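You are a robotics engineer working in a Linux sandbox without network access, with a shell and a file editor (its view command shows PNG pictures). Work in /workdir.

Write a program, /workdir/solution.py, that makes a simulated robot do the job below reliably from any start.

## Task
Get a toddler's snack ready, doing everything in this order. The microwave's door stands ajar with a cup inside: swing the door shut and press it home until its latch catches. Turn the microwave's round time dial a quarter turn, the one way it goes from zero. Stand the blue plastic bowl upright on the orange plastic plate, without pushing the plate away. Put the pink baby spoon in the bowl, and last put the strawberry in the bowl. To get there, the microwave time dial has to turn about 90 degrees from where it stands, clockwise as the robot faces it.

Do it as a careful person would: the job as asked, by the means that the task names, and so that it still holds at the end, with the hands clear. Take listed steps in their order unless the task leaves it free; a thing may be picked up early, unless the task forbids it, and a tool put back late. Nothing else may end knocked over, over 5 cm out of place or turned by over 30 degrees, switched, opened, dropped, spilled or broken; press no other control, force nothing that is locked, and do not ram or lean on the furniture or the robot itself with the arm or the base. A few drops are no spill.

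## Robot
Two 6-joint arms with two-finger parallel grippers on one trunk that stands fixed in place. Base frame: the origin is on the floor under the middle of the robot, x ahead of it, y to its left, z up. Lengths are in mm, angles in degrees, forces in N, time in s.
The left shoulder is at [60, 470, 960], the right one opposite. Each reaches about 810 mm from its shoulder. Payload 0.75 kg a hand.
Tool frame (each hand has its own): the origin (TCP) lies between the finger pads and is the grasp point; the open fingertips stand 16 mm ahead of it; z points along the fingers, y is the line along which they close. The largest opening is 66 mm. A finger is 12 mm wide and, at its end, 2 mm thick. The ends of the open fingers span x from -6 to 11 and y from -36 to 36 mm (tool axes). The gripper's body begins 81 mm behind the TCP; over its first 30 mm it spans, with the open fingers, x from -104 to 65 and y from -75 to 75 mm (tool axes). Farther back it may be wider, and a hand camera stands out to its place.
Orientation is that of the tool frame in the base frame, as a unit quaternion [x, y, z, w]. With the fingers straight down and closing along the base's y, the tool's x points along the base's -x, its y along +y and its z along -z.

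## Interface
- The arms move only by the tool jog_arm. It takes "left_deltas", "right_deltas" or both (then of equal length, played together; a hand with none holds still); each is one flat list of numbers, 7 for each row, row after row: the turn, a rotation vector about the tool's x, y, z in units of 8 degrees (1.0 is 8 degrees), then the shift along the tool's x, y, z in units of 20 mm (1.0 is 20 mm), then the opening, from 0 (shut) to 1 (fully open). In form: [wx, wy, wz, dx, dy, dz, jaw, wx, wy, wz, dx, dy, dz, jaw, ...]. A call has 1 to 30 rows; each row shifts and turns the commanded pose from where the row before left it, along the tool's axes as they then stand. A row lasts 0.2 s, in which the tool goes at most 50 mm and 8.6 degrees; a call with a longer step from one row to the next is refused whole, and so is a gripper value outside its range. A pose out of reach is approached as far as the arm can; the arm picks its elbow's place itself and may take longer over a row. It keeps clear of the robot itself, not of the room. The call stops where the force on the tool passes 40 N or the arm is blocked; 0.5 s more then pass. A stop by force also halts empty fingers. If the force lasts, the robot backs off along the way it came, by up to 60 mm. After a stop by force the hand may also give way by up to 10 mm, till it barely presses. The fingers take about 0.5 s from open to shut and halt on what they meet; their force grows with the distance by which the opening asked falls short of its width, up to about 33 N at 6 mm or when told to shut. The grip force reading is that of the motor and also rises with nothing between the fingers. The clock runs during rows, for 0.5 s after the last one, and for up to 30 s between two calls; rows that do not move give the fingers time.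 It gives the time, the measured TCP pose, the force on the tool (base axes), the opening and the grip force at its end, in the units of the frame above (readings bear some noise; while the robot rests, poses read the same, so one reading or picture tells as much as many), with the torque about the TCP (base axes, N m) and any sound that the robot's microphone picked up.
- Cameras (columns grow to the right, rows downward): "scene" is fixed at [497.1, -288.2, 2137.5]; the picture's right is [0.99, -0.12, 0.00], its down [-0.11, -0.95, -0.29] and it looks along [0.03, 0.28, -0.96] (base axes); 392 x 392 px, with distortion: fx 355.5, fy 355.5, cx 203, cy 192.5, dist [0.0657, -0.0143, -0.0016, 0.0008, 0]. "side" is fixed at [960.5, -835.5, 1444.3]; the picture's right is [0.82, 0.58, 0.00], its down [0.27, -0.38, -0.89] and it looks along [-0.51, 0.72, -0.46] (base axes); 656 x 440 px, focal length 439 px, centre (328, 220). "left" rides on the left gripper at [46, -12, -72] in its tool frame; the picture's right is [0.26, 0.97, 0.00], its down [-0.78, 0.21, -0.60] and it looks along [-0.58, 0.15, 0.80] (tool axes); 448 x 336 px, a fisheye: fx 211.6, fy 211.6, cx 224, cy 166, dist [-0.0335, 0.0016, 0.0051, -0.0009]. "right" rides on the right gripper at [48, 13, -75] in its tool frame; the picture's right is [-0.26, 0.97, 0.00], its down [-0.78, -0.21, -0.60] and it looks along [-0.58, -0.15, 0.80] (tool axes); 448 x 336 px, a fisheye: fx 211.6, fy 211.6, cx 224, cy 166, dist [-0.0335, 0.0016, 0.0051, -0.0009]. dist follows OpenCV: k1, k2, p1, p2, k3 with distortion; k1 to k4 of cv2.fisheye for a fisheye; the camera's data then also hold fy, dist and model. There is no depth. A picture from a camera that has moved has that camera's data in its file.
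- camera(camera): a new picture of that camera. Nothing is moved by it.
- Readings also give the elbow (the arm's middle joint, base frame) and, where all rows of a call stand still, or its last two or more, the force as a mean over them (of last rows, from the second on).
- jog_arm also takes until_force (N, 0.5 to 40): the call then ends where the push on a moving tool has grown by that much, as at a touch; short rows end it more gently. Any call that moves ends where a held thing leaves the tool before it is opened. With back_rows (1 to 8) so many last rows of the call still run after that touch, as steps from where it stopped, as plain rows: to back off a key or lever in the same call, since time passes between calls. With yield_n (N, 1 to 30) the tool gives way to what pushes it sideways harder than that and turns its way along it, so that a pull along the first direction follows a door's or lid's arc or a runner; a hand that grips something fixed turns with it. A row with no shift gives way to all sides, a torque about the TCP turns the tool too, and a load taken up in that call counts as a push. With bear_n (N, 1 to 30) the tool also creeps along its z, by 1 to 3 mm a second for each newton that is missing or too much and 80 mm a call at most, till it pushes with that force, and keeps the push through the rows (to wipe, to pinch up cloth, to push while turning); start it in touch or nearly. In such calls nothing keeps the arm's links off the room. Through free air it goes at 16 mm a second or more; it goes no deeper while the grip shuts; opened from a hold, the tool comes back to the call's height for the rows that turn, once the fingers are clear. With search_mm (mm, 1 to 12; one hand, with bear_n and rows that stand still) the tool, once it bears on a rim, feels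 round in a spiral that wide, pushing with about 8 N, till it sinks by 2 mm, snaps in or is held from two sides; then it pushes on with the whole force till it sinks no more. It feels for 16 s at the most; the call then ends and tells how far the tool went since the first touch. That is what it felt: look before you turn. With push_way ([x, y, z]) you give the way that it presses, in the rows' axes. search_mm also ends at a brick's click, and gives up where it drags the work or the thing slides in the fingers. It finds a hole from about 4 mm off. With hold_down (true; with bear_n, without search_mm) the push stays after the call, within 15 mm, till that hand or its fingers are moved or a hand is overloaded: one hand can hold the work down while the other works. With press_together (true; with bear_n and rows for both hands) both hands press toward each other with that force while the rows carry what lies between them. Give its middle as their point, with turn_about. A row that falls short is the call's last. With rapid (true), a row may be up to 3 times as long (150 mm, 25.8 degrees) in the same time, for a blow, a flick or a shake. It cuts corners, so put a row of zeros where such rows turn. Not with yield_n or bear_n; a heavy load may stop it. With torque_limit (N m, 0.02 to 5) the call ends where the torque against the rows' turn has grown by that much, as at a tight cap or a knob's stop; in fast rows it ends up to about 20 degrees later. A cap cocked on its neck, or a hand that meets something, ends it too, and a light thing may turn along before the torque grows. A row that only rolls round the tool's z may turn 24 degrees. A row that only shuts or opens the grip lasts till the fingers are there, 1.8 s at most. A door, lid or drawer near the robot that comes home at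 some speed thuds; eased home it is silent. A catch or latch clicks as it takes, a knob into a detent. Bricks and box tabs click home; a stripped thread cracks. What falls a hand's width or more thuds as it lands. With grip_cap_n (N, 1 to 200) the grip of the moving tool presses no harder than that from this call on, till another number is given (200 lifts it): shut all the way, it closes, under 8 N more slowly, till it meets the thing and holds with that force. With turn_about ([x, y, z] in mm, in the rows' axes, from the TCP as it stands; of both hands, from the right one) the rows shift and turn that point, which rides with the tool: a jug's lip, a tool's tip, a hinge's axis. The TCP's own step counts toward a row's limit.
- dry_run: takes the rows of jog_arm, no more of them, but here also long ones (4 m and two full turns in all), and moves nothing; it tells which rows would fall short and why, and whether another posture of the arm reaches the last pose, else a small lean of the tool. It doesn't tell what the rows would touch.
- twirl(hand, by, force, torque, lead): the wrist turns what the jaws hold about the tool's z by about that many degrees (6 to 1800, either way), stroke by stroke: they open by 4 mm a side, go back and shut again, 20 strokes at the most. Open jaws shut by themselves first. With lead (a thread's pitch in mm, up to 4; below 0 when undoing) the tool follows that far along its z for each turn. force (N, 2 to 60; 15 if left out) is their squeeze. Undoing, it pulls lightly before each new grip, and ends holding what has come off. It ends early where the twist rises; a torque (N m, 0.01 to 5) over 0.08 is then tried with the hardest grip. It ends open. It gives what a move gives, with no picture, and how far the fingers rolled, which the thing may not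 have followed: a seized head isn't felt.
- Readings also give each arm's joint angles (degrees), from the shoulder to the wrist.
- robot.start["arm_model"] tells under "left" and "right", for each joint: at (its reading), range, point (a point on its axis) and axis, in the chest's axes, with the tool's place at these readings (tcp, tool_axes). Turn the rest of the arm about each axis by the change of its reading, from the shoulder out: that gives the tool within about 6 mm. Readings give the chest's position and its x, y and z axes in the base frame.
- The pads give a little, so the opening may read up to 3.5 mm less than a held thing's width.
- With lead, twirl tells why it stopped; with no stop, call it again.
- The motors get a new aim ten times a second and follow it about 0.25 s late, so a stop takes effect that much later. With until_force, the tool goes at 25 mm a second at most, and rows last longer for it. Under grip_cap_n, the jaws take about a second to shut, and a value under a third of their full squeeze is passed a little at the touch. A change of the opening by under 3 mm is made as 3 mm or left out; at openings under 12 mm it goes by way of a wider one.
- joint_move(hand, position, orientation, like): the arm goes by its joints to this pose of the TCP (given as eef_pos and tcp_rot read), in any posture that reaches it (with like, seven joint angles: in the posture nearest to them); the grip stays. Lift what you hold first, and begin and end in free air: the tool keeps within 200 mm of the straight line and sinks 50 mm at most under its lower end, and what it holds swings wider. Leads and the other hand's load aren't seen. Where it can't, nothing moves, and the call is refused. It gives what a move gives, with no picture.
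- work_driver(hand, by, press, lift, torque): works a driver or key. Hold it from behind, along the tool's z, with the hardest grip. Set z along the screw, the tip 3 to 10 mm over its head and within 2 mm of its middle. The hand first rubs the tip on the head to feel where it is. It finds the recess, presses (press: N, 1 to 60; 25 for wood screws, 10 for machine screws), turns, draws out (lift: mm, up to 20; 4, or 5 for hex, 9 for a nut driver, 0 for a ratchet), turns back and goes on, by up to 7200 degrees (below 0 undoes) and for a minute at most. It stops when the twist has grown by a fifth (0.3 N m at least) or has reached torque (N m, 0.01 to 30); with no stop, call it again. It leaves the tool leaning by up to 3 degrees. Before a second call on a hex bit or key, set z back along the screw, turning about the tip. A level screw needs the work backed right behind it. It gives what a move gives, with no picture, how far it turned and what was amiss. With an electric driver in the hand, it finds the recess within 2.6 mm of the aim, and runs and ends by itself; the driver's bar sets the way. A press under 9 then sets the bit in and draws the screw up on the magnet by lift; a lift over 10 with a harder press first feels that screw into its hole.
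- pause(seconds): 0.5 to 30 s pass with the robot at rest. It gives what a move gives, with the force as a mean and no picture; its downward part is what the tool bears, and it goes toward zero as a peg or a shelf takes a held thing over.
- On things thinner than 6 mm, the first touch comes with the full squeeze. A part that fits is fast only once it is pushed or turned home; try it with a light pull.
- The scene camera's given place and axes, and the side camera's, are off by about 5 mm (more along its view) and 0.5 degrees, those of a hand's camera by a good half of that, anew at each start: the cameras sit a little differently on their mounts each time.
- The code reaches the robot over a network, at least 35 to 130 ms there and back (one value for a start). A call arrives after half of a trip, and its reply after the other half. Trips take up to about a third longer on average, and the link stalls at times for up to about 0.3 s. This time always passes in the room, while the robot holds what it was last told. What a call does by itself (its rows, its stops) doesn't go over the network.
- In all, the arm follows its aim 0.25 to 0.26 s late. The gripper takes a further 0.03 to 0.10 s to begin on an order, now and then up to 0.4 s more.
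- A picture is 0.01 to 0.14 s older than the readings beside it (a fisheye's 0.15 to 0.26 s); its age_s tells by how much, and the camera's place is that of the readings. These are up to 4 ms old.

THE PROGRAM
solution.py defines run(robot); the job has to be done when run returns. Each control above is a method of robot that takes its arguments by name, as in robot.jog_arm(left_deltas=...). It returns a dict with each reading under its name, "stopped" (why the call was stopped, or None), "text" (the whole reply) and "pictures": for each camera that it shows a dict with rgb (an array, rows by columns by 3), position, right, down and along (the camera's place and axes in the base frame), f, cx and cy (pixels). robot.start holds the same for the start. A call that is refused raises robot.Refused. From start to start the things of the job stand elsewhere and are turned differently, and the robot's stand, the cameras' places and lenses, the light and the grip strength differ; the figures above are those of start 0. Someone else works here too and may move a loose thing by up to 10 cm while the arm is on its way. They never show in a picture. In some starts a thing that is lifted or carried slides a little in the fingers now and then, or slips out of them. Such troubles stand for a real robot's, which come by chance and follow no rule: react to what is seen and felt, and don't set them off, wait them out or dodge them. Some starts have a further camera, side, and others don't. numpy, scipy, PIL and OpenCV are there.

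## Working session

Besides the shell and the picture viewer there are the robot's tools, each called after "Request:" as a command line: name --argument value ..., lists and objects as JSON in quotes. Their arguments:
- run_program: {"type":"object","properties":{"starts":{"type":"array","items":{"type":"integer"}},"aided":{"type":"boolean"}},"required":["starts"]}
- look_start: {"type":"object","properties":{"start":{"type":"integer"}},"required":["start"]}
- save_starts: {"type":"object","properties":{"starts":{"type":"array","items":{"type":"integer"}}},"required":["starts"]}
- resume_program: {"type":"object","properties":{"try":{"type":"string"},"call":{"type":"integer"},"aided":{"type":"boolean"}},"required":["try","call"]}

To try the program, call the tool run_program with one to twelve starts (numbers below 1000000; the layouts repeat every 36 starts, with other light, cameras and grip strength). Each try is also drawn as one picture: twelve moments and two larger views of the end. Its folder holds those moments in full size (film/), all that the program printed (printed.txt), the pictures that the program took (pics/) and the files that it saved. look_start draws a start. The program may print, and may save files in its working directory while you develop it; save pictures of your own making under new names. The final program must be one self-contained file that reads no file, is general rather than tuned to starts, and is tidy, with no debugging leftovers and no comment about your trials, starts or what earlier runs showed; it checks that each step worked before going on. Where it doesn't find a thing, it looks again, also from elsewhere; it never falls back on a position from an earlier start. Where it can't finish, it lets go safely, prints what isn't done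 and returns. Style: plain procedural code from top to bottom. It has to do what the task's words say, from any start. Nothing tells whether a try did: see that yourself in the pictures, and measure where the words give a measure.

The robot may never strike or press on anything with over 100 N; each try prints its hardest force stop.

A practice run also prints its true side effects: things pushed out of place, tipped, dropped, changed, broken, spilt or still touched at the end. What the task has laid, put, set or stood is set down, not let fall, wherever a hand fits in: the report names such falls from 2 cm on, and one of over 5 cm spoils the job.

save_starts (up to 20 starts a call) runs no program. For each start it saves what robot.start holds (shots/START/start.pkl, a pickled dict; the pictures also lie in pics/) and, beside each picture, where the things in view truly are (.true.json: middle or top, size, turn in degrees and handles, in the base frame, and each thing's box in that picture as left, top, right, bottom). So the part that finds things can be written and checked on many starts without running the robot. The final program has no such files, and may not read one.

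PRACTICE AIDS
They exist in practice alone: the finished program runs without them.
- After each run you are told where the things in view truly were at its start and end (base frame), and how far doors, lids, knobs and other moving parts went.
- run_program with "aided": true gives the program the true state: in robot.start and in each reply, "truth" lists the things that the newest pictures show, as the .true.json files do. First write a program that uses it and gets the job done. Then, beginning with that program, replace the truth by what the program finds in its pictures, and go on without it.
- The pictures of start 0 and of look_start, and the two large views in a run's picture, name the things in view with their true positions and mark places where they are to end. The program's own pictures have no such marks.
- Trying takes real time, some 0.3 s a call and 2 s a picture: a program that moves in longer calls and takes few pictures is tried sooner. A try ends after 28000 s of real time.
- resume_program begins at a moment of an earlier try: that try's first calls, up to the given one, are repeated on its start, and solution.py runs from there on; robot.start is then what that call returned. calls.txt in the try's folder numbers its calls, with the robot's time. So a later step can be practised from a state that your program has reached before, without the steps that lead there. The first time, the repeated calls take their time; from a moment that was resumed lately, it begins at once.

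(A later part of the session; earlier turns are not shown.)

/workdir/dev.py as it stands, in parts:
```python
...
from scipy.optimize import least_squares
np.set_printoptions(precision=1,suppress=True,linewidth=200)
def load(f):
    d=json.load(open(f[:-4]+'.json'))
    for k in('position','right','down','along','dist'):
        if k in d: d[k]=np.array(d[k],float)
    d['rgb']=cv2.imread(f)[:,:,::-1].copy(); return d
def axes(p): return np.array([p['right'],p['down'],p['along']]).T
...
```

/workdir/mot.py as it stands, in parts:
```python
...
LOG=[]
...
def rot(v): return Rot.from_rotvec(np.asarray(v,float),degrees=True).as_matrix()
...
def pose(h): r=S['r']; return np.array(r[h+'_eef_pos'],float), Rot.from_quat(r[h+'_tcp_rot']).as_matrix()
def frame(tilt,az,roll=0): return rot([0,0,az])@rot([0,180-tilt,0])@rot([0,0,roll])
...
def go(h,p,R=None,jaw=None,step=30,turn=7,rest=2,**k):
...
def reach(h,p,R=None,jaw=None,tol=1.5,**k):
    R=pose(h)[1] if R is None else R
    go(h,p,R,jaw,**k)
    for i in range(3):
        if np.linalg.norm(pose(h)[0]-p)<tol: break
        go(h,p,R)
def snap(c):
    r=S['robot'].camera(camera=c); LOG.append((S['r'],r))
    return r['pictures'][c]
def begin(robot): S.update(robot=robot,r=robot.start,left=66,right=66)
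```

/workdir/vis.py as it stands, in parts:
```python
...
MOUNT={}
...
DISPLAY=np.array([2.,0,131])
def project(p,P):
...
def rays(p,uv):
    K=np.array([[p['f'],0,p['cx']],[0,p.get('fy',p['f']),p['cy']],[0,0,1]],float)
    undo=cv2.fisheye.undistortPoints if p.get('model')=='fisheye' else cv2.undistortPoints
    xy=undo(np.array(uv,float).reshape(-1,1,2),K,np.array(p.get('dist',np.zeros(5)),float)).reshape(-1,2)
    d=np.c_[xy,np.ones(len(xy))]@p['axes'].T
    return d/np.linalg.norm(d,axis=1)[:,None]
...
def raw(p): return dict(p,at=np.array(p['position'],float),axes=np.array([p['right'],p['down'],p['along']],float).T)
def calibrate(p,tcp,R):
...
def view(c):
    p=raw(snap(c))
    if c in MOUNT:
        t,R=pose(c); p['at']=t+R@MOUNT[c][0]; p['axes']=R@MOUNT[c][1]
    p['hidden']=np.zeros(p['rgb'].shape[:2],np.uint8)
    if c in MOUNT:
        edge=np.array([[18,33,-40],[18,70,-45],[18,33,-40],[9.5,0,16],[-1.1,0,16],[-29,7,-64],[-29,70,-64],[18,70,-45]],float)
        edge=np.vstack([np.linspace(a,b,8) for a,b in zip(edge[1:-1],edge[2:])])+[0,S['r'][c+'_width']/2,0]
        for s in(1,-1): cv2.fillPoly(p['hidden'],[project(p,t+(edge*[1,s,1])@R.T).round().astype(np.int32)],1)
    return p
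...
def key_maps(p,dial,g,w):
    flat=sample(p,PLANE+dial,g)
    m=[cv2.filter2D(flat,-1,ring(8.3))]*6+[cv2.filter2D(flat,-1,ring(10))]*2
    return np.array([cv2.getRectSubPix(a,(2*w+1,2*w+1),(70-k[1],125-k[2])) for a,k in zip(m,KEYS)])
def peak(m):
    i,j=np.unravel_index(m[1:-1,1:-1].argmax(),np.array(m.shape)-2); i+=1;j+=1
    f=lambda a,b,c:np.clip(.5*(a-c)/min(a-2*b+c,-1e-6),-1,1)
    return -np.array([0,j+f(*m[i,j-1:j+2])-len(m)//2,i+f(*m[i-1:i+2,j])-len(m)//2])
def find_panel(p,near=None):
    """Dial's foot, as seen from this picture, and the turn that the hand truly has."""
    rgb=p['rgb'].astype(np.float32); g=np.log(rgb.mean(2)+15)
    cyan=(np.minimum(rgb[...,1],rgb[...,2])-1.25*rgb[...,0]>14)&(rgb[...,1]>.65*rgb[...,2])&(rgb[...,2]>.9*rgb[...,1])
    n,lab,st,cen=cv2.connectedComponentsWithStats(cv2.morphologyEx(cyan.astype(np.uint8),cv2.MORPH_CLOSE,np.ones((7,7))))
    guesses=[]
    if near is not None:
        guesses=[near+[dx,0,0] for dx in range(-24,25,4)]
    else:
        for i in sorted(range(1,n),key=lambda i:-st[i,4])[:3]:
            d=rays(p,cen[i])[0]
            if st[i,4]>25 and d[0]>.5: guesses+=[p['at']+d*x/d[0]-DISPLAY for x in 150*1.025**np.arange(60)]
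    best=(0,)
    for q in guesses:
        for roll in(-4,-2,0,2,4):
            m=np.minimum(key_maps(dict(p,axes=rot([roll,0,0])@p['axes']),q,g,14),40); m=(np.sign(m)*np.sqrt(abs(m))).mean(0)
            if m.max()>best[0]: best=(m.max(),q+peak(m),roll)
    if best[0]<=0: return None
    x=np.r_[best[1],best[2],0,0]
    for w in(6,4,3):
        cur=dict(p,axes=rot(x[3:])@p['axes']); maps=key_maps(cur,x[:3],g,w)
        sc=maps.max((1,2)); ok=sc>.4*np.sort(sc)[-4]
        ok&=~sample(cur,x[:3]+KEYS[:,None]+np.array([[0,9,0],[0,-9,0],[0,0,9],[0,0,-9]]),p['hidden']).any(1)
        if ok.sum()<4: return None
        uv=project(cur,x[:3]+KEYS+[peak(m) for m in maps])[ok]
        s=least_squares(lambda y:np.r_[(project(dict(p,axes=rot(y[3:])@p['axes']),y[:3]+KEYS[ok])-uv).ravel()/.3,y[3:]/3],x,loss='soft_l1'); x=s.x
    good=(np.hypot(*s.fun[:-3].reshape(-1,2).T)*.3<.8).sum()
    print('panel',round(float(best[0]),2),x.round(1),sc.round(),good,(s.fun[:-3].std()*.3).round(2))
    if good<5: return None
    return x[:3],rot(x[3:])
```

View /workdir/pics/m.png

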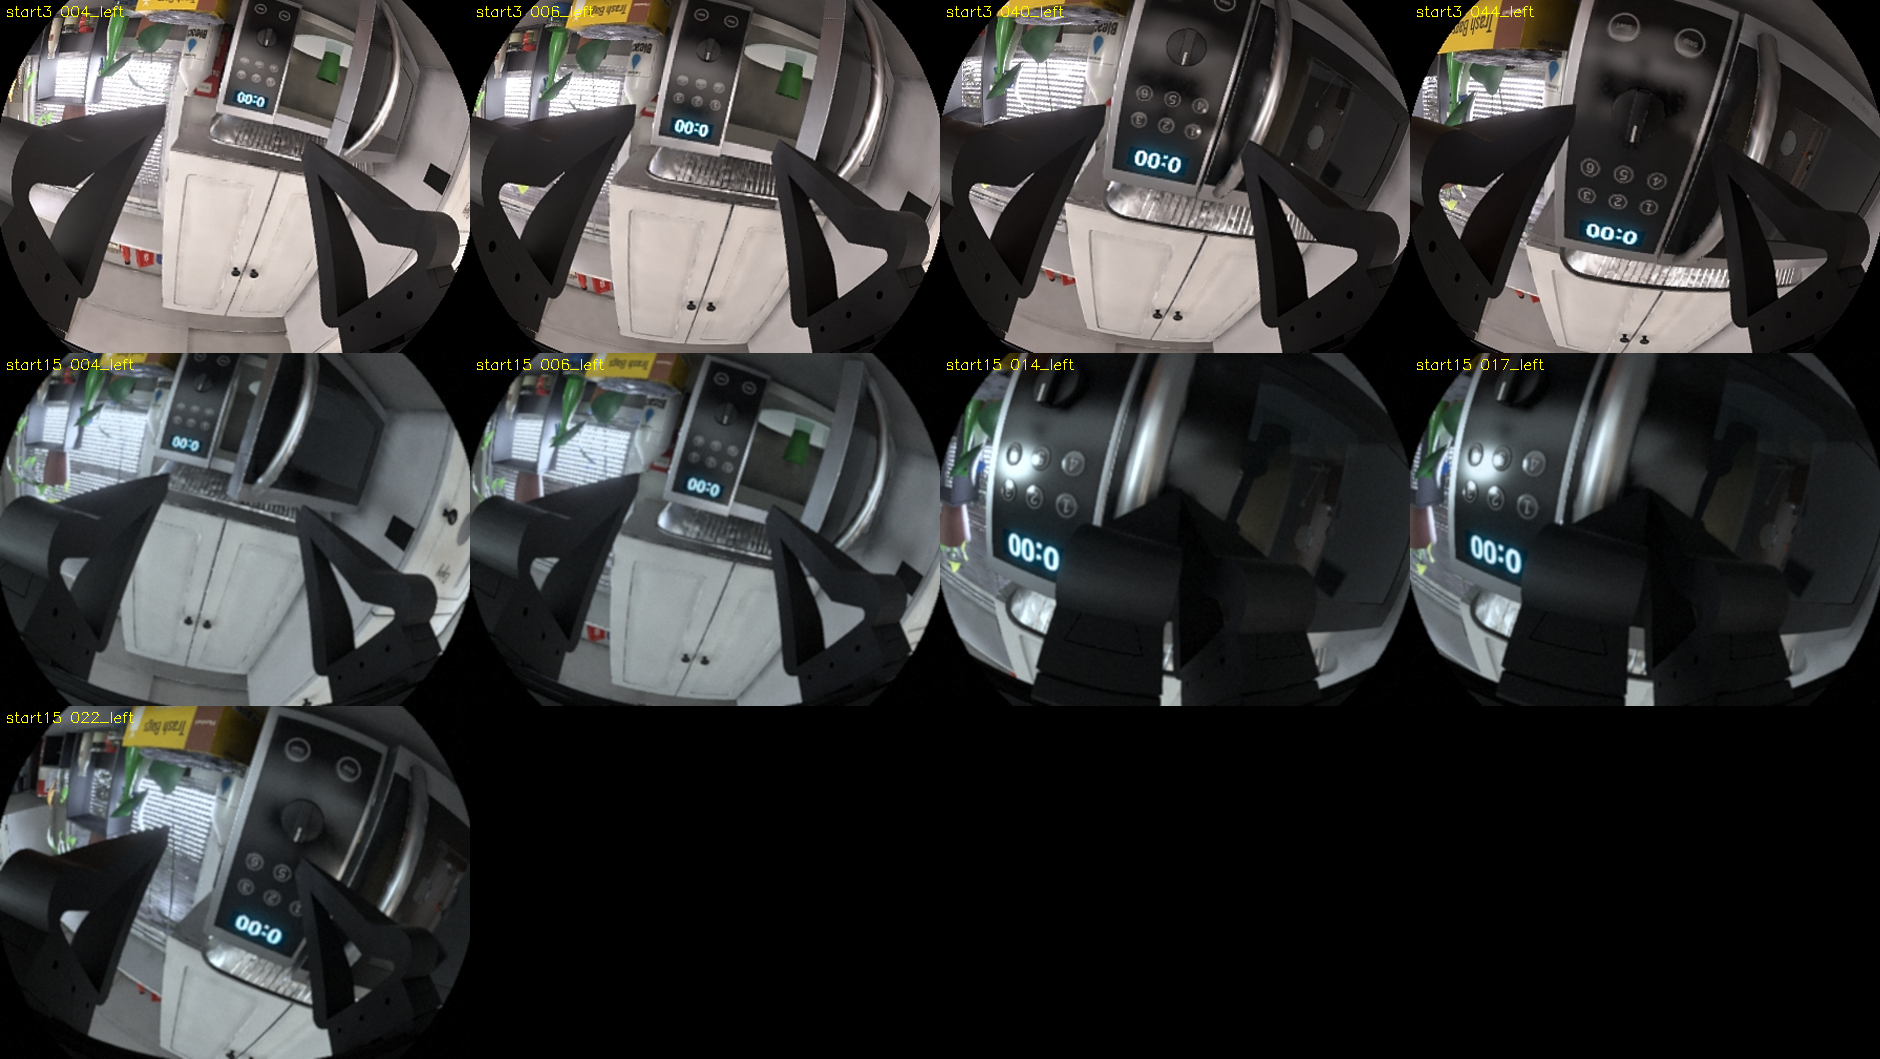

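```bash
cd /workdir; python3 - <<'E'
s=open('vis.py').read()
a=s.index("    guesses=[]\n"); b=s.index("    if best[0]<=0")
s=s[:a]+"""    best=(0,)
    for i in sorted(range(1,n),key=lambda i:-st[i,4])[:3]:
        d=rays(p,st[i,:2]+(st[i,2:4]-1)/2)[0]
        if st[i,4]<25 or d[0]<.4: continue
        for x in 110*1.03**np.arange(62):
            q=p['at']+d*x/d[0]-DISPLAY
            span=np.linalg.norm(np.diff(project(p,q+DISPLAY+[[0,33,0],[0,-33,0]]),axis=0))
            if not .55<st[i,2]/span<1.6: continue
            for roll in(-6,-3,0,3,6):
                m=key_maps(dict(p,axes=rot([roll,0,0])@p['axes']),p['at']+rot([roll,0,0])@d*x/d[0]-DISPLAY,g,8)
                m=np.sqrt(np.clip(cv2.dilate(m.transpose(1,2,0),np.ones((3,3))),0,50)).mean(2)
                if m.max()>best[0]: best=(m.max(),p['at']+rot([roll,0,0])@d*x/d[0]-DISPLAY+peak(m),roll)
"""+s[b:]
s=s.replace("def find_panel(p,near=None):","def find_panel(p):")
s=s.replace("return x[:3],rot(x[3:])","return x[:3]+(np.eye(3)-rot(x[3:]))@(p['tcp']-p['at']),rot(x[3:])")
s=s.replace("p['axes']=R@MOUNT[c][1]\n","p['axes']=R@MOUNT[c][1]; p['tcp']=t\n")
s=s.replace("p=raw(snap(c))\n","return place_view(c,raw(snap(c)))\ndef place_view(c,p):\n")
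open('vis.py','w').write(s)
s=open('mot.py').read()
s=s.replace("S={}\n","S={}\nnp.set_printoptions(precision=1,suppress=True,linewidth=200)\ndef print(*a):\n    with open('log.txt','a') as f: f.write(' '.join(str(x) for x in a)+'\\n')\n")
open('mot.py','w').write(s)
E
cat > t5.py <<'E'
from dev import *
import builtins,sys
exec(open('mot.py').read()); exec(open('vis.py').read()); print=builtins.print
for f in sys.argv[1:]:
    p=raw(load(f)); p['hidden']=p['rgb'][...,0]*0; p['tcp']=p['at']; print(f[5:],end=' '); r=find_panel(p)
    if r is None: print('none')
E
python3 t5.py $(ls runs/005_start3/pics/*left.png | sed -n '2,3p;6,9p') $(ls runs/005_start15/pics/*left.png | sed -n '2,7p') runs/004_start0/pics/{030,036,043,048,081}_left.png
cat mot.py vis.py > solution.py; cat > exp.py <<'E'
def run(robot):
    begin(robot)
    for h in('left','right'):
        m=calibrate(robot.start['pictures'][h],*pose(h)); MOUNT[h]=m[:2]; print(h,m[0],m[2])
    go('right',[280,-470,1160],frame(0,0))
    for y in(150,300,0):
        go('left',[350,y,1140],frame(72,0)); f=find_panel(view('left'))
        if f: break
    D=f[0]
    go('left',D+[-280,20,90],frame(72,0)); D,E=find_panel(view('left'))
    H=D+[4,431,0]
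    def at(a,r=285): return H+rot([0,0,-a])@[-18,-r,90]
    az=lambda p:np.degrees(np.arctan2(p[1]-470,p[0]-60))
    go('left',D+[-300,180,95],frame(64,-20),0)
    go('left',at(48),frame(64,-30)); 
    for a in(36,24,14,9): go('left',at(a),frame(64,-a*.6),step=8)
    for n in(5,8,12,16,20,25,30):
        r=go('left',pose('left')[0],rest=10,bear_n=n,push_way=list(map(float,pose('left')[1].T@[1,0,0])))
        if r['stopped']: print(r['stopped']); break
    print(r['text'])
    view('left')
    go('left',pose('left')[0]+[-40,0,0],step=10)
    go('left',D+[-150,100,70],frame(70,0),66)
    az=-np.clip((130-D[1])*.2+(D[0]-750)*.1,0,20)
    R=frame(80,az)
    go('left',D-150*R[:,2]+[0,0,0],R); D,E=find_panel(view('left'))
    for back in(100,65):
        reach('left',D-back*R[:,2]+[0,0,0],E.T@R); D,E=find_panel(view('left'))
    G=D+[-9,0,0]-R@[4,0,16]
    reach('left',G-25*R[:,2],E.T@R,40); view('left')
    go('left',G,E.T@R,step=5); view('left')
    go('left',pose('left')[0],jaw=0,rest=4); view('left')
    p,Q=pose('left')
    go('left',p+Q@[4,0,0]-Q@rot([0,0,45])@[4,0,0],Q@rot([0,0,45]),turn=4); view('left')
    go('left',p+Q@[4,0,0]-Q@rot([0,0,90])@[4,0,0],Q@rot([0,0,90]),turn=4); view('left'); snap('side')
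    go('left',pose('left')[0],jaw=30,rest=4); view('left')
    go('left',G-50*R[:,2]+[0,0,10],step=10)
    go('left',G-60*R[:,2]+[0,0,10],R,66); find_panel(view('left'))
    robot.pause(seconds=20); view('left')
    pickle.dump(LOG,open('log.pkl','wb'))
E
cat exp.py >> solution.py
```

```text
005_start3/pics/004_left.png panel 4.12 [ 695.3  203.8 1016.     0.3   -1.8    0.4] [19. 15. 14. 10.  4.  4. 58. 63.] 6 0.13
005_start3/pics/006_left.png panel 4.71 [ 697.8  203.1 1025.     1.1   -2.5   -0.1] [19. 23. 22. 14. 12. 12. 68. 72.] 8 0.14
005_start3/pics/040_left.png panel 5.83 [706.4 214.3 996.3   0.6   4.7   1.2] [32. 37. 34. 32. 40. 29. 55. 13.] 7 0.29
005_start3/pics/044_left.png panel 5.99 [ 699.   207.4 1023.6    1.3   -1.9   -0.9] [44. 45. 41. 42. 40. 43. 60. 53.] 8 0.17
005_start15/pics/004_left.png panel 3.22 [ 704.5   33.  1020.    -2.     0.2   -4.3] [ 9.  8.  8.  5.  4.  4. 18. 49.] 8 0.16
005_start15/pics/006_left.png panel 3.89 [ 713.8   60.1 1032.1   -2.1   -1.5   -0.6] [14. 13. 14. 12. 10. 10. 29. 30.] 8 0.15
005_start15/pics/014_left.png panel 3.0 [ 740.5   26.1 1082.6   -7.4   -3.7   -2.4] [ 1.  2.  4.  5.  9.  7. 39. 41.] 2 0.98
none
005_start15/pics/017_left.png panel 3.09 [ 753.4   28.9 1073.1   -3.7   -3.7    0.2] [ 4.  4.  2.  5.  7.  7. 37. 46.] 2 0.96
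none
005_start15/pics/022_left.png panel 5.03 [ 717.9   61.5 1034.6   -1.1    0.9   -1. ] [18. 28. 26.  3. 36. 29. 50. 47.] 7 0.2
004_start0/pics/030_left.png panel 6.07 [ 769.   244.9 1034.2    0.3    2.2    3. ] [45. 39. 29. 34. 44. 18. 57. 44.] 6 1.28
004_start0/pics/036_left.png panel 6.55 [ 763.6  235.4 1034.4    0.2   -1.1    1.7] [44. 45. 47. 36. 48. 50. 75. 72.] 8 0.16
004_start0/pics/043_left.png panel 6.15 [ 770.1  244.8 1034.     0.     2.8    3. ] [47. 43. 29. 53. 45. 19. 31. 42.] 5 1.33
004_start0/pics/048_left.png panel 5.07 [ 767.1  239.4 1038.     0.7    1.     1.2] [47. 45.  3. 55. 33.  3. 68. 54.] 4 0.88
none
004_start0/pics/081_left.png panel 6.02 [ 766.7  239.6 1036.6    0.7    1.4    1.5] [44. 39. 30. 39. 46. 17. 75. 39.] 6 0.35
```

```bash
cd /workdir; ls; ls runs; cat mot.py; echo ------; cat vis.py; echo ------; cat exp.py
```

```text
dev.py
exp.py
mont.py
mot.py
pics
pp.pkl
runs
sheet.py
shots
solution.py
start0
t1.py
t2.py
t3.py
t4.py
t5.py
tab.py
vis.py
003_start0
004_start0
005_start15
005_start3
import numpy as np, pickle
from scipy.spatial.transform import Rotation as Rot
S={}
np.set_printoptions(precision=1,suppress=True,linewidth=200)
def print(*a):
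    with open('log.txt','a') as f: f.write(' '.join(str(x) for x in a)+'\n')
LOG=[]
DOWN=np.diag([-1.,1,-1])
def rot(v): return Rot.from_rotvec(np.asarray(v,float),degrees=True).as_matrix()
def rotvec(R): return Rot.from_matrix(R).as_rotvec(degrees=True)
def pose(h): r=S['r']; return np.array(r[h+'_eef_pos'],float), Rot.from_quat(r[h+'_tcp_rot']).as_matrix()
def frame(tilt,az,roll=0): return rot([0,0,az])@rot([0,180-tilt,0])@rot([0,0,roll])
def split(h,p,R):
    z=R[:,2]; ax=np.cross([0,0,-1],z); s=np.linalg.norm(ax)
    lean=ax/max(s,1e-9)*np.degrees(np.arctan2(s,-z[2]))
    spin=rotvec(rot(lean).T@R@DOWN)[2]
    w=p-200*z-[60,470 if h=='left' else -470,960]; az=np.degrees(np.arctan2(w[1],w[0]))
    return np.r_[p,lean,az+(spin-az+180)%360-180]
def go(h,p,R=None,jaw=None,step=30,turn=7,rest=2,**k):
    p0,R0=pose(h); R=R0 if R is None else R; p=np.array(p,float)
    if jaw is not None: S[h]=jaw
    a,b=split(h,p0,R0),split(h,p,R)
    n=int(max(1,np.ceil(np.linalg.norm(p-p0)/step),np.ceil((np.linalg.norm((b-a)[3:6])+abs(b[6]-a[6]))/turn)))
    rows=[];q,Q=p0,R0
    for i in range(1,n+1):
        c=a+(b-a)*i/n; C=rot(c[3:6])@rot([0,0,c[6]])@DOWN
        rows.append([*(rotvec(Q.T@C)/8),*(Q.T@(c[:3]-q)/20),S[h]/66]); q,Q=c[:3],C
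    rows+=[[0]*6+[S[h]/66]]*rest
    for i in range(0,len(rows),30):
        r=S['robot'].jog_arm(**{h+'_deltas':[float(x) for row in rows[i:i+30] for x in row]},**k); S['r']=r
        extra=[l for l in r['text'].split('\n') if not l.startswith(('left_','right_','chest','time_s','left joints','right joints','truth'))]
        q,Q=pose(h)
        print(h,'t',r['time_s'],'p',q,'err',(q-p).round(1),'rot',rotvec(Q@R.T).round(1),'F',r[h+'_contact_force'],'w',r[h+'_width'],r[h+'_grip_force'],'J',[round(x) for x in r[h+'_joint angles']],(r['stopped'] or '')[:75],[e[:200] for e in extra if not e.startswith('stop')],[t['now'] for t in r.get('truth',[]) if t['name'] in('microwave door','microwave time dial')])
        if r['stopped']: break
    return r
def reach(h,p,R=None,jaw=None,tol=1.5,**k):
    R=pose(h)[1] if R is None else R
    go(h,p,R,jaw,**k)
    for i in range(3):
        if np.linalg.norm(pose(h)[0]-p)<tol: break
        go(h,p,R)
def snap(c):
    r=S['robot'].camera(camera=c); LOG.append((S['r'],r))
    return r['pictures'][c]
def begin(robot): S.update(robot=robot,r=robot.start,left=66,right=66)
------
import cv2
from scipy.optimize import least_squares, minimize
from scipy.ndimage import map_coordinates, gaussian_filter
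MOUNT={}
KEYS=np.array([[0,30,87],[0,0,87],[0,-30,87],[0,30,57],[0,0,57],[0,-30,57],[0,25.5,-63],[0,-25.5,-63]],float)
DISPLAY=np.array([2.,0,131])
def project(p,P):
    q=(np.asarray(P,float)-p['at'])@p['axes']
    d=p.get('dist',np.zeros(5))
    if p.get('model')=='fisheye':
        r=np.hypot(q[...,0],q[...,1])+1e-9; t=np.arctan2(r,q[...,2])
        s=t*(1+d[0]*t**2+d[1]*t**4+d[2]*t**6+d[3]*t**8)/r
        x,y=q[...,0]*s,q[...,1]*s
    else:
        a,b=q[...,0]/q[...,2],q[...,1]/q[...,2]; r=a*a+b*b; s=1+d[0]*r+d[1]*r*r+d[4]*r**3
        x=a*s+2*d[2]*a*b+d[3]*(r+2*a*a); y=b*s+d[2]*(r+2*b*b)+2*d[3]*a*b
    return np.stack([p['cx']+p['f']*x,p['cy']+p.get('fy',p['f'])*y],-1)
def rays(p,uv):
    K=np.array([[p['f'],0,p['cx']],[0,p.get('fy',p['f']),p['cy']],[0,0,1]],float)
    undo=cv2.fisheye.undistortPoints if p.get('model')=='fisheye' else cv2.undistortPoints
    xy=undo(np.array(uv,float).reshape(-1,1,2),K,np.array(p.get('dist',np.zeros(5)),float)).reshape(-1,2)
    d=np.c_[xy,np.ones(len(xy))]@p['axes'].T
    return d/np.linalg.norm(d,axis=1)[:,None]
def sample(p,P,image):
    uv=project(p,P).astype(np.float32)
    return cv2.remap(image,uv[...,0],uv[...,1],cv2.INTER_CUBIC)
def raw(p): return dict(p,at=np.array(p['position'],float),axes=np.array([p['right'],p['down'],p['along']],float).T)
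def calibrate(p,tcp,R):
    p=raw(p); p['at']=R.T@(p['at']-tcp); p['axes']=R.T@p['axes']
    corners=np.array([[13.3,47.3,-9],[9.5,32.6,16],[-1.1,32.6,16],[-15.1,36.3,-24]])
    P,N=[],[]
    for s in(1,-1):
        for a,b in zip(corners[:-1]*[1,s,1],corners[1:]*[1,s,1]):
            P.append(a+(b-a)*np.linspace(.1,.9,12)[:,None])
            t=np.gradient(project(p,P[-1]),axis=0)*s
            N.append(t[:,::-1]*[-1,1]/np.linalg.norm(t,axis=1)[:,None])
    P,N=np.vstack(P),np.vstack(N)
    g=gaussian_filter((p['rgb'].mean(2)+5.)**.5,1.); g/=np.percentile(g,75)
    def contrast(o):
        u=project(p,P-o[...,None,:])
        a,b=[map_coordinates(g,np.moveaxis(u+k*N,-1,0)[::-1],order=1) for k in(1,-1)]
        return (a-b).mean(-1)
    G=np.mgrid[-13.5:14:1.5,-13.5:14:1.5,-15:15.1:1.5].reshape(3,-1).T
    o=G[contrast(G).argmax()]
    r=minimize(lambda x:-contrast(x),o,method='Nelder-Mead',options=dict(initial_simplex=o+np.r_[np.zeros((1,3)),np.eye(3)],xatol=.05))
    return p['at']+r.x,p['axes'],-r.fun
def view(c):
    return place_view(c,raw(snap(c)))
def place_view(c,p):
    if c in MOUNT:
        t,R=pose(c); p['at']=t+R@MOUNT[c][0]; p['axes']=R@MOUNT[c][1]; p['tcp']=t
    p['hidden']=np.zeros(p['rgb'].shape[:2],np.uint8)
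    if c in MOUNT:
        edge=np.array([[18,33,-40],[18,70,-45],[18,33,-40],[9.5,0,16],[-1.1,0,16],[-29,7,-64],[-29,70,-64],[18,70,-45]],float)
        edge=np.vstack([np.linspace(a,b,8) for a,b in zip(edge[1:-1],edge[2:])])+[0,S['r'][c+'_width']/2,0]
        for s in(1,-1): cv2.fillPoly(p['hidden'],[project(p,t+(edge*[1,s,1])@R.T).round().astype(np.int32)],1)
    return p
def ring(r):
    q=np.hypot(*np.mgrid[-15:16,-15:16])
    k=np.exp(-(q-r)**2/2)-.5*np.exp(-(q-r-2.3)**2/2)-.5*np.exp(-(q-r+2.3)**2/2)
    return (k-k.mean()).astype(np.float32)
PY,PZ=np.meshgrid(np.arange(70,-71,-1.),np.arange(125,-101,-1.))
PLANE=np.stack([0*PY,PY,PZ],-1)
def key_maps(p,dial,g,w):
    flat=sample(p,PLANE+dial,g)
    m=[cv2.filter2D(flat,-1,ring(8.3))]*6+[cv2.filter2D(flat,-1,ring(10))]*2
    return np.array([cv2.getRectSubPix(a,(2*w+1,2*w+1),(70-k[1],125-k[2])) for a,k in zip(m,KEYS)])
def peak(m):
    i,j=np.unravel_index(m[1:-1,1:-1].argmax(),np.array(m.shape)-2); i+=1;j+=1
    f=lambda a,b,c:np.clip(.5*(a-c)/min(a-2*b+c,-1e-6),-1,1)
    return -np.array([0,j+f(*m[i,j-1:j+2])-len(m)//2,i+f(*m[i-1:i+2,j])-len(m)//2])
def find_panel(p):
    """Dial's foot, as seen from this picture, and the turn that the hand truly has."""
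    rgb=p['rgb'].astype(np.float32); g=np.log(rgb.mean(2)+15)
    cyan=(np.minimum(rgb[...,1],rgb[...,2])-1.25*rgb[...,0]>14)&(rgb[...,1]>.65*rgb[...,2])&(rgb[...,2]>.9*rgb[...,1])
    n,lab,st,cen=cv2.connectedComponentsWithStats(cv2.morphologyEx(cyan.astype(np.uint8),cv2.MORPH_CLOSE,np.ones((7,7))))
    best=(0,)
    for i in sorted(range(1,n),key=lambda i:-st[i,4])[:3]:
        d=rays(p,st[i,:2]+(st[i,2:4]-1)/2)[0]
        if st[i,4]<25 or d[0]<.4: continue
        for x in 110*1.03**np.arange(62):
            q=p['at']+d*x/d[0]-DISPLAY
            span=np.linalg.norm(np.diff(project(p,q+DISPLAY+[[0,33,0],[0,-33,0]]),axis=0))
            if not .55<st[i,2]/span<1.6: continue
            for roll in(-6,-3,0,3,6):
                m=key_maps(dict(p,axes=rot([roll,0,0])@p['axes']),p['at']+rot([roll,0,0])@d*x/d[0]-DISPLAY,g,8)
                m=np.sqrt(np.clip(cv2.dilate(m.transpose(1,2,0),np.ones((3,3))),0,50)).mean(2)
                if m.max()>best[0]: best=(m.max(),p['at']+rot([roll,0,0])@d*x/d[0]-DISPLAY+peak(m),roll)
    if best[0]<=0: return None
    x=np.r_[best[1],best[2],0,0]
    for w in(6,4,3):
        cur=dict(p,axes=rot(x[3:])@p['axes']); maps=key_maps(cur,x[:3],g,w)
        sc=maps.max((1,2)); ok=sc>.4*np.sort(sc)[-4]
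        ok&=~sample(cur,x[:3]+KEYS[:,None]+np.array([[0,9,0],[0,-9,0],[0,0,9],[0,0,-9]]),p['hidden']).any(1)
        if ok.sum()<4: return None
        uv=project(cur,x[:3]+KEYS+[peak(m) for m in maps])[ok]
        s=least_squares(lambda y:np.r_[(project(dict(p,axes=rot(y[3:])@p['axes']),y[:3]+KEYS[ok])-uv).ravel()/.3,y[3:]/3],x,loss='soft_l1'); x=s.x
    good=(np.hypot(*s.fun[:-3].reshape(-1,2).T)*.3<.8).sum()
    print('panel',round(float(best[0]),2),x.round(1),sc.round(),good,(s.fun[:-3].std()*.3).round(2))
    if good<5: return None
    return x[:3]+(np.eye(3)-rot(x[3:]))@(p['tcp']-p['at']),rot(x[3:])
------
def run(robot):
    begin(robot)
    for h in('left','right'):
        m=calibrate(robot.start['pictures'][h],*pose(h)); MOUNT[h]=m[:2]; print(h,m[0],m[2])
    go('right',[280,-470,1160],frame(0,0))
    for y in(150,300,0):
        go('left',[350,y,1140],frame(72,0)); f=find_panel(view('left'))
        if f: break
    D=f[0]
    go('left',D+[-280,20,90],frame(72,0)); D,E=find_panel(view('left'))
    H=D+[4,431,0]
    def at(a,r=285): return H+rot([0,0,-a])@[-18,-r,90]
    az=lambda p:np.degrees(np.arctan2(p[1]-470,p[0]-60))
    go('left',D+[-300,180,95],frame(64,-20),0)
    go('left',at(48),frame(64,-30)); 
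    for a in(36,24,14,9): go('left',at(a),frame(64,-a*.6),step=8)
    for n in(5,8,12,16,20,25,30):
        r=go('left',pose('left')[0],rest=10,bear_n=n,push_way=list(map(float,pose('left')[1].T@[1,0,0])))
        if r['stopped']: print(r['stopped']); break
    print(r['text'])
    view('left')
    go('left',pose('left')[0]+[-40,0,0],step=10)
    go('left',D+[-150,100,70],frame(70,0),66)
    az=-np.clip((130-D[1])*.2+(D[0]-750)*.1,0,20)
    R=frame(80,az)
    go('left',D-150*R[:,2]+[0,0,0],R); D,E=find_panel(view('left'))
    for back in(100,65):
        reach('left',D-back*R[:,2]+[0,0,0],E.T@R); D,E=find_panel(view('left'))
    G=D+[-9,0,0]-R@[4,0,16]
    reach('left',G-25*R[:,2],E.T@R,40); view('left')
    go('left',G,E.T@R,step=5); view('left')
    go('left',pose('left')[0],jaw=0,rest=4); view('left')
    p,Q=pose('left')
    go('left',p+Q@[4,0,0]-Q@rot([0,0,45])@[4,0,0],Q@rot([0,0,45]),turn=4); view('left')
    go('left',p+Q@[4,0,0]-Q@rot([0,0,90])@[4,0,0],Q@rot([0,0,90]),turn=4); view('left'); snap('side')
    go('left',pose('left')[0],jaw=30,rest=4); view('left')
    go('left',G-50*R[:,2]+[0,0,10],step=10)
    go('left',G-60*R[:,2]+[0,0,10],R,66); find_panel(view('left'))
    robot.pause(seconds=20); view('left')
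    pickle.dump(LOG,open('log.pkl','wb'))
```

```bash
cd /workdir; cat dev.py; echo -----; cat tab.py; echo ----; cat sheet.py; echo ----; cat mont.py; echo; cat t5.py; python tab.py; cat shots/0/pics/*scene.true.json | head -150
```

```text
import json,cv2,numpy as np,pickle,glob,os
from scipy.spatial.transform import Rotation as Rot
from scipy.optimize import least_squares
np.set_printoptions(precision=1,suppress=True,linewidth=200)
def load(f):
    d=json.load(open(f[:-4]+'.json'))
    for k in('position','right','down','along','dist'):
        if k in d: d[k]=np.array(d[k],float)
    d['rgb']=cv2.imread(f)[:,:,::-1].copy(); return d
def axes(p): return np.array([p['right'],p['down'],p['along']]).T
def project(p,P,pos=None,R=None):
    pos=p['position'] if pos is None else pos; R=axes(p) if R is None else R
    q=(np.asarray(P,float)-pos)@R
    d=p.get('dist',np.zeros(5))
    if p.get('model')=='fisheye':
        r=np.hypot(q[...,0],q[...,1])+1e-9; t=np.arctan2(r,q[...,2])
        s=t*(1+d[0]*t**2+d[1]*t**4+d[2]*t**6+d[3]*t**8)/r
        x,y=q[...,0]*s,q[...,1]*s
    else:
        a,b=q[...,0]/q[...,2],q[...,1]/q[...,2]; r=a*a+b*b; s=1+d[0]*r+d[1]*r*r+d[4]*r**3
        x=a*s+2*d[2]*a*b+d[3]*(r+2*a*a); y=b*s+d[2]*(r+2*b*b)+2*d[3]*a*b
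    return np.stack([p['cx']+p['f']*x,p['cy']+p.get('fy',p['f'])*y],-1)
def warp(p,P,pos=None,R=None):
    uv=project(p,P,pos,R).astype('float32')
    return cv2.remap(p['rgb'],uv[...,0],uv[...,1],cv2.INTER_CUBIC)
-----
import pickle,json,glob,os
import numpy as np
for n in sorted(int(x) for x in os.listdir('shots')):
    if not os.path.exists(f'shots/{n}/start.pkl'): continue
    s=pickle.load(open(f'shots/{n}/start.pkl','rb'))
    T={}
    for f in glob.glob(f'shots/{n}/pics/*.true.json'):
        for t in json.load(open(f))['things']:
            if 'centre' in t: T[t['name']]=t
    g=lambda k:(*[int(x) for x in T[k]['centre'][:2]],int(T[k].get('yaw',0))) if k in T else None
    print(n,'side' in s['pictures'],'dial',g('microwave time dial')[:2],T['microwave door']['now'],'bowl',g('plastic bowl'),'pl',g('plastic plate'),'sp',g('baby spoon'),'st',g('strawberry')[:2],s['pictures']['scene']['position'].astype(int))
----
import pickle,os,cv2,sys
import numpy as np
cam=sys.argv[1]; ns=[int(a) for a in sys.argv[2:]]
ims=[]
for n in ns:
    s=pickle.load(open(f'shots/{n}/start.pkl','rb'))
    im=s['pictures'][cam]['rgb'][:,:,::-1].copy()
    im=cv2.resize(im,(640,440),interpolation=cv2.INTER_CUBIC)
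    cv2.putText(im,str(n),(5,25),0,0.8,(0,255,255),2)
    ims.append(im)
while len(ims)%3: ims.append(ims[0]*0)
cv2.imwrite(f'pics/sheet.png',np.vstack([np.hstack(ims[i:i+3]) for i in range(0,len(ims),3)]))
----
import sys,cv2,numpy as np
# mont.py out cols scale files...
out,cols,sc=sys.argv[1],int(sys.argv[2]),float(sys.argv[3])
ims=[]
for f in sys.argv[4:]:
    im=cv2.imread(f); im=cv2.resize(im,None,fx=sc,fy=sc,interpolation=cv2.INTER_CUBIC)
    cv2.putText(im,f.split('/')[-1][:-4] if 'runs' not in f else f.split('/')[1][4:]+' '+f.split('/')[-1][:-4],(5,16),0,0.5,(0,255,255),1); ims.append(im)
H=max(i.shape[0] for i in ims);W=max(i.shape[1] for i in ims)
ims=[cv2.copyMakeBorder(i,0,H-i.shape[0],0,W-i.shape[1],0) for i in ims]
while len(ims)%cols: ims.append(ims[0]*0)
cv2.imwrite(out,np.vstack([np.hstack(ims[i:i+cols]) for i in range(0,len(ims),cols)]))

from dev import *
import builtins,sys
exec(open('mot.py').read()); exec(open('vis.py').read()); print=builtins.print
for f in sys.argv[1:]:
    p=raw(load(f)); p['hidden']=p['rgb'][...,0]*0; p['tcp']=p['at']; print(f[5:],end=' '); r=find_panel(p)
    if r is None: print('none')
0 True dial (748, 250) 30.0 bowl (732, -220, 7) pl (623, 79, -69) sp (662, -410, 64) st (590, 230) [ 497 -288 2137]
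1 True dial (748, 149) 30.0 bowl (711, -254, 0) pl (606, -62, -2) sp (590, -328, 10) st (590, 130) [ 589 -233 2088]
2 True dial (748, 250) 30.0 bowl (682, -135, -75) pl (607, 92, 169) sp (607, -304, 149) st (590, 230) [ 568 -118 2182]
3 True dial (698, 200) 30.0 bowl (546, -168, 17) pl (558, 19, 89) sp (703, -392, -38) st (540, 180) [ 283  156 2191]
4 True dial (748, 250) 30.0 bowl (555, -230, -86) pl (607, 72, 151) sp (532, -384, -14) st (590, 230) [ 127  145 2150]
5 True dial (698, 200) 30.0 bowl (549, -226, 12) pl (568, 9, 30) sp (682, -369, 28) st (540, 180) [ 621 -123 2156]
6 True dial (698, 200) 30.0 bowl (661, -313, 82) pl (583, -118, -104) sp (527, -347, 36) st (540, 180) [ 648 -175 2096]
7 True dial (698, 149) 30.0 bowl (504, -231, 2) pl (571, -32, 57) sp (680, -397, 75) st (540, 130) [ 592 -238 2131]
8 True dial (698, 300) 30.0 bowl (538, -113, -153) pl (534, 68, -179) sp (635, -262, 131) st (540, 280) [ 555 -156 2160]
9 True dial (698, 300) 30.0 bowl (554, -83, 90) pl (580, 96, -90) sp (565, -323, 78) st (540, 280) [ 585    0 2187]
10 True dial (698, 200) 30.0 bowl (558, -230, 105) pl (555, 29, -27) sp (627, -362, -118) st (540, 180) [ 692  -84 2142]
11 True dial (698, 300) 30.0 bowl (615, -84, 74) pl (596, 116, -9) sp (551, -285, -23) st (540, 280) [ 619 -229 2128]
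12 True dial (698, 100) 30.0 bowl (556, -284, -70) pl (572, -81, -76) sp (627, -457, 129) st (540, 80) [ 586 -192 2175]
13 True dial (748, 250) 30.0 bowl (728, -158, 123) pl (590, 50, -80) sp (583, -333, -105) st (590, 230) [ 437 -319 2123]
14 True dial (698, 200) 30.0 bowl (561, -180, 85) pl (549, 34, -13) sp (619, -388, 143) st (540, 180) [ 484 -270 2121]
15 True dial (698, 50) 30.0 bowl (529, -432, -141) pl (596, -145, 174) sp (501, -606, 166) st (540, 30) [  830 -1138  1999]
16 True dial (698, 200) 30.0 bowl (646, -278, 23) pl (551, 28, -14) sp (672, -397, 83) st (540, 180) [ 519  -87 2176]
18 True dial (698, 199) 30.0 bowl (680, -220, 26) pl (562, 11, -43) sp (619, -451, -52) st (540, 180) [  65   10 2119]
19 True dial (698, 50) 30.0 bowl (676, -357, -177) pl (546, -125, 121) sp (557, -559, -22) st (540, 30) [ 211   39 2191]
20 True dial (698, 49) 30.0 bowl (680, -414, 82) pl (591, -224, 86) sp (495, -400, -137) st (540, 30) [ 627 -346 2054]
21 True dial (698, 300) 30.0 bowl (570, -100, -90) pl (545, 97, -106) sp (537, -364, -101) st (540, 280) [ 487 -240 2142]
22 True dial (698, 300) 30.0 bowl (686, -141, 30) pl (609, 64, -178) sp (620, -360, -140) st (540, 280) [ 463   17 2207]
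23 True dial (698, 200) 30.0 bowl (560, -179, -13) pl (570, 40, -7) sp (667, -376, -101) st (540, 180) [ 571 -113 2160]
24 True dial (698, 200) 30.0 bowl (556, -267, 85) pl (574, 31, 89) sp (582, -412, -67) st (540, 180) [ 574 -201 2133]
25 True dial (698, 300) 30.0 bowl (585, -102, 81) pl (589, 110, 167) sp (519, -371, -159) st (540, 280) [ 661 -173 2142]
26 True dial (698, 200) 30.0 bowl (651, -223, 14) pl (524, -6, -180) sp (476, -406, -6) st (540, 180) [ 587  -39 2178]
27 True dial (698, 200) 30.0 bowl (675, -197, -5) pl (565, 27, 23) sp (606, -385, 85) st (540, 180) [ 607  -94 2168]
28 True dial (698, 200) 30.0 bowl (598, -178, 159) pl (558, 11, -175) sp (553, -351, 34) st (540, 180) [ 589 -123 2153]
29 True dial (748, 250) 30.0 bowl (653, -112, -2) pl (607, 80, -65) sp (715, -348, -178) st (590, 230) [ 576 -299 2121]
30 True dial (698, 100) 30.0 bowl (540, -266, 90) pl (594, -84, -80) sp (648, -381, 71) st (540, 80) [ 629   59 2169]
32 True dial (698, 300) 30.0 bowl (495, -78, 92) pl (563, 107, -86) sp (518, -249, 116) st (540, 280) [ 472 -250 2142]
33 True dial (698, 300) 30.0 bowl (535, -142, -110) pl (557, 101, 16) sp (564, -354, 32) st (540, 280) [ 531  -89 2178]
34 True dial (748, 250) 30.0 bowl (672, -123, -80) pl (635, 83, -6) sp (668, -328, -133) st (590, 230) [ 559 -196 2155]
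35 True dial (698, 200) 30.0 bowl (594, -190, 161) pl (534, 40, -167) sp (575, -348, -59) st (540, 180) [ 149  160 2136]
{"time_s": 0.0, "things": [{"name": "microwave door", "centre": [667.0, 506.0, 1067.0], "handles": [[550.0, 402.0, 1067.0]], "moves": "turns", "axis": [0.0, 0.0, -1.0], "pivot": [759.0, 681.0, 927.0], "now": 30.0, "shut_open": [0.0, 88.0], "box": [193, -12, 256, 119]}, {"name": "microwave time dial", "centre": [748.0, 250.0, 1033.0], "handles": [[742.0, 250.0, 1033.0]], "moves": "turns", "axis": [1.0, 0.0, 0.0], "pivot": [756.0, 250.0, 1033.0], "now": 0.0, "shut_open": [0.0, 240.0], "box": [254, 119, 262, 132]}, {"name": "plastic bowl", "centre": [732.0, -220.0, 938.0], "size": [120.0, 114.0, 46.0], "yaw": 7.0, "tilt": 0, "foot_top_z": [915.0, 961.0], "box": [254, 248, 292, 287]}, {"name": "plastic plate", "centre": [623.0, 79.0, 926.0], "size": [180.0, 171.0, 22.0], "yaw": -69.0, "tilt": 0, "foot_top_z": [915.0, 937.0], "box": [201, 162, 252, 211]}, {"name": "baby spoon", "centre": [662.0, -410.0, 919.0], "size": [28.0, 140.0, 8.0], "yaw": 64.0, "tilt": 0, "foot_top_z": [915.0, 923.0], "box": [238, 321, 281, 342]}, {"name": "plastic bowl", "top": [732.0, -220.0, 920.0], "size": [51.0, 51.0], "yaw": 7.0}, {"name": "strawberry", "centre": [590.0, 230.0, 931.0], "size": [30.0, 30.0, 33.0], "yaw": -90.0, "tilt": 0, "foot_top_z": [915.0, 948.0], "box": [208, 145, 216, 153]}, {"name": "corner cupboard middle door", "centre": [547.0, 929.0, 1112.0], "handles": [[517.0, 730.0, 1100.0]], "moves": "turns", "axis": [0.0, 0.0, -1.0], "pivot": [538.0, 1171.0, 885.0], "now": 0.0, "shut_open": [0.0, 100.0], "box": [174, -12, 191, 49]}]}
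```

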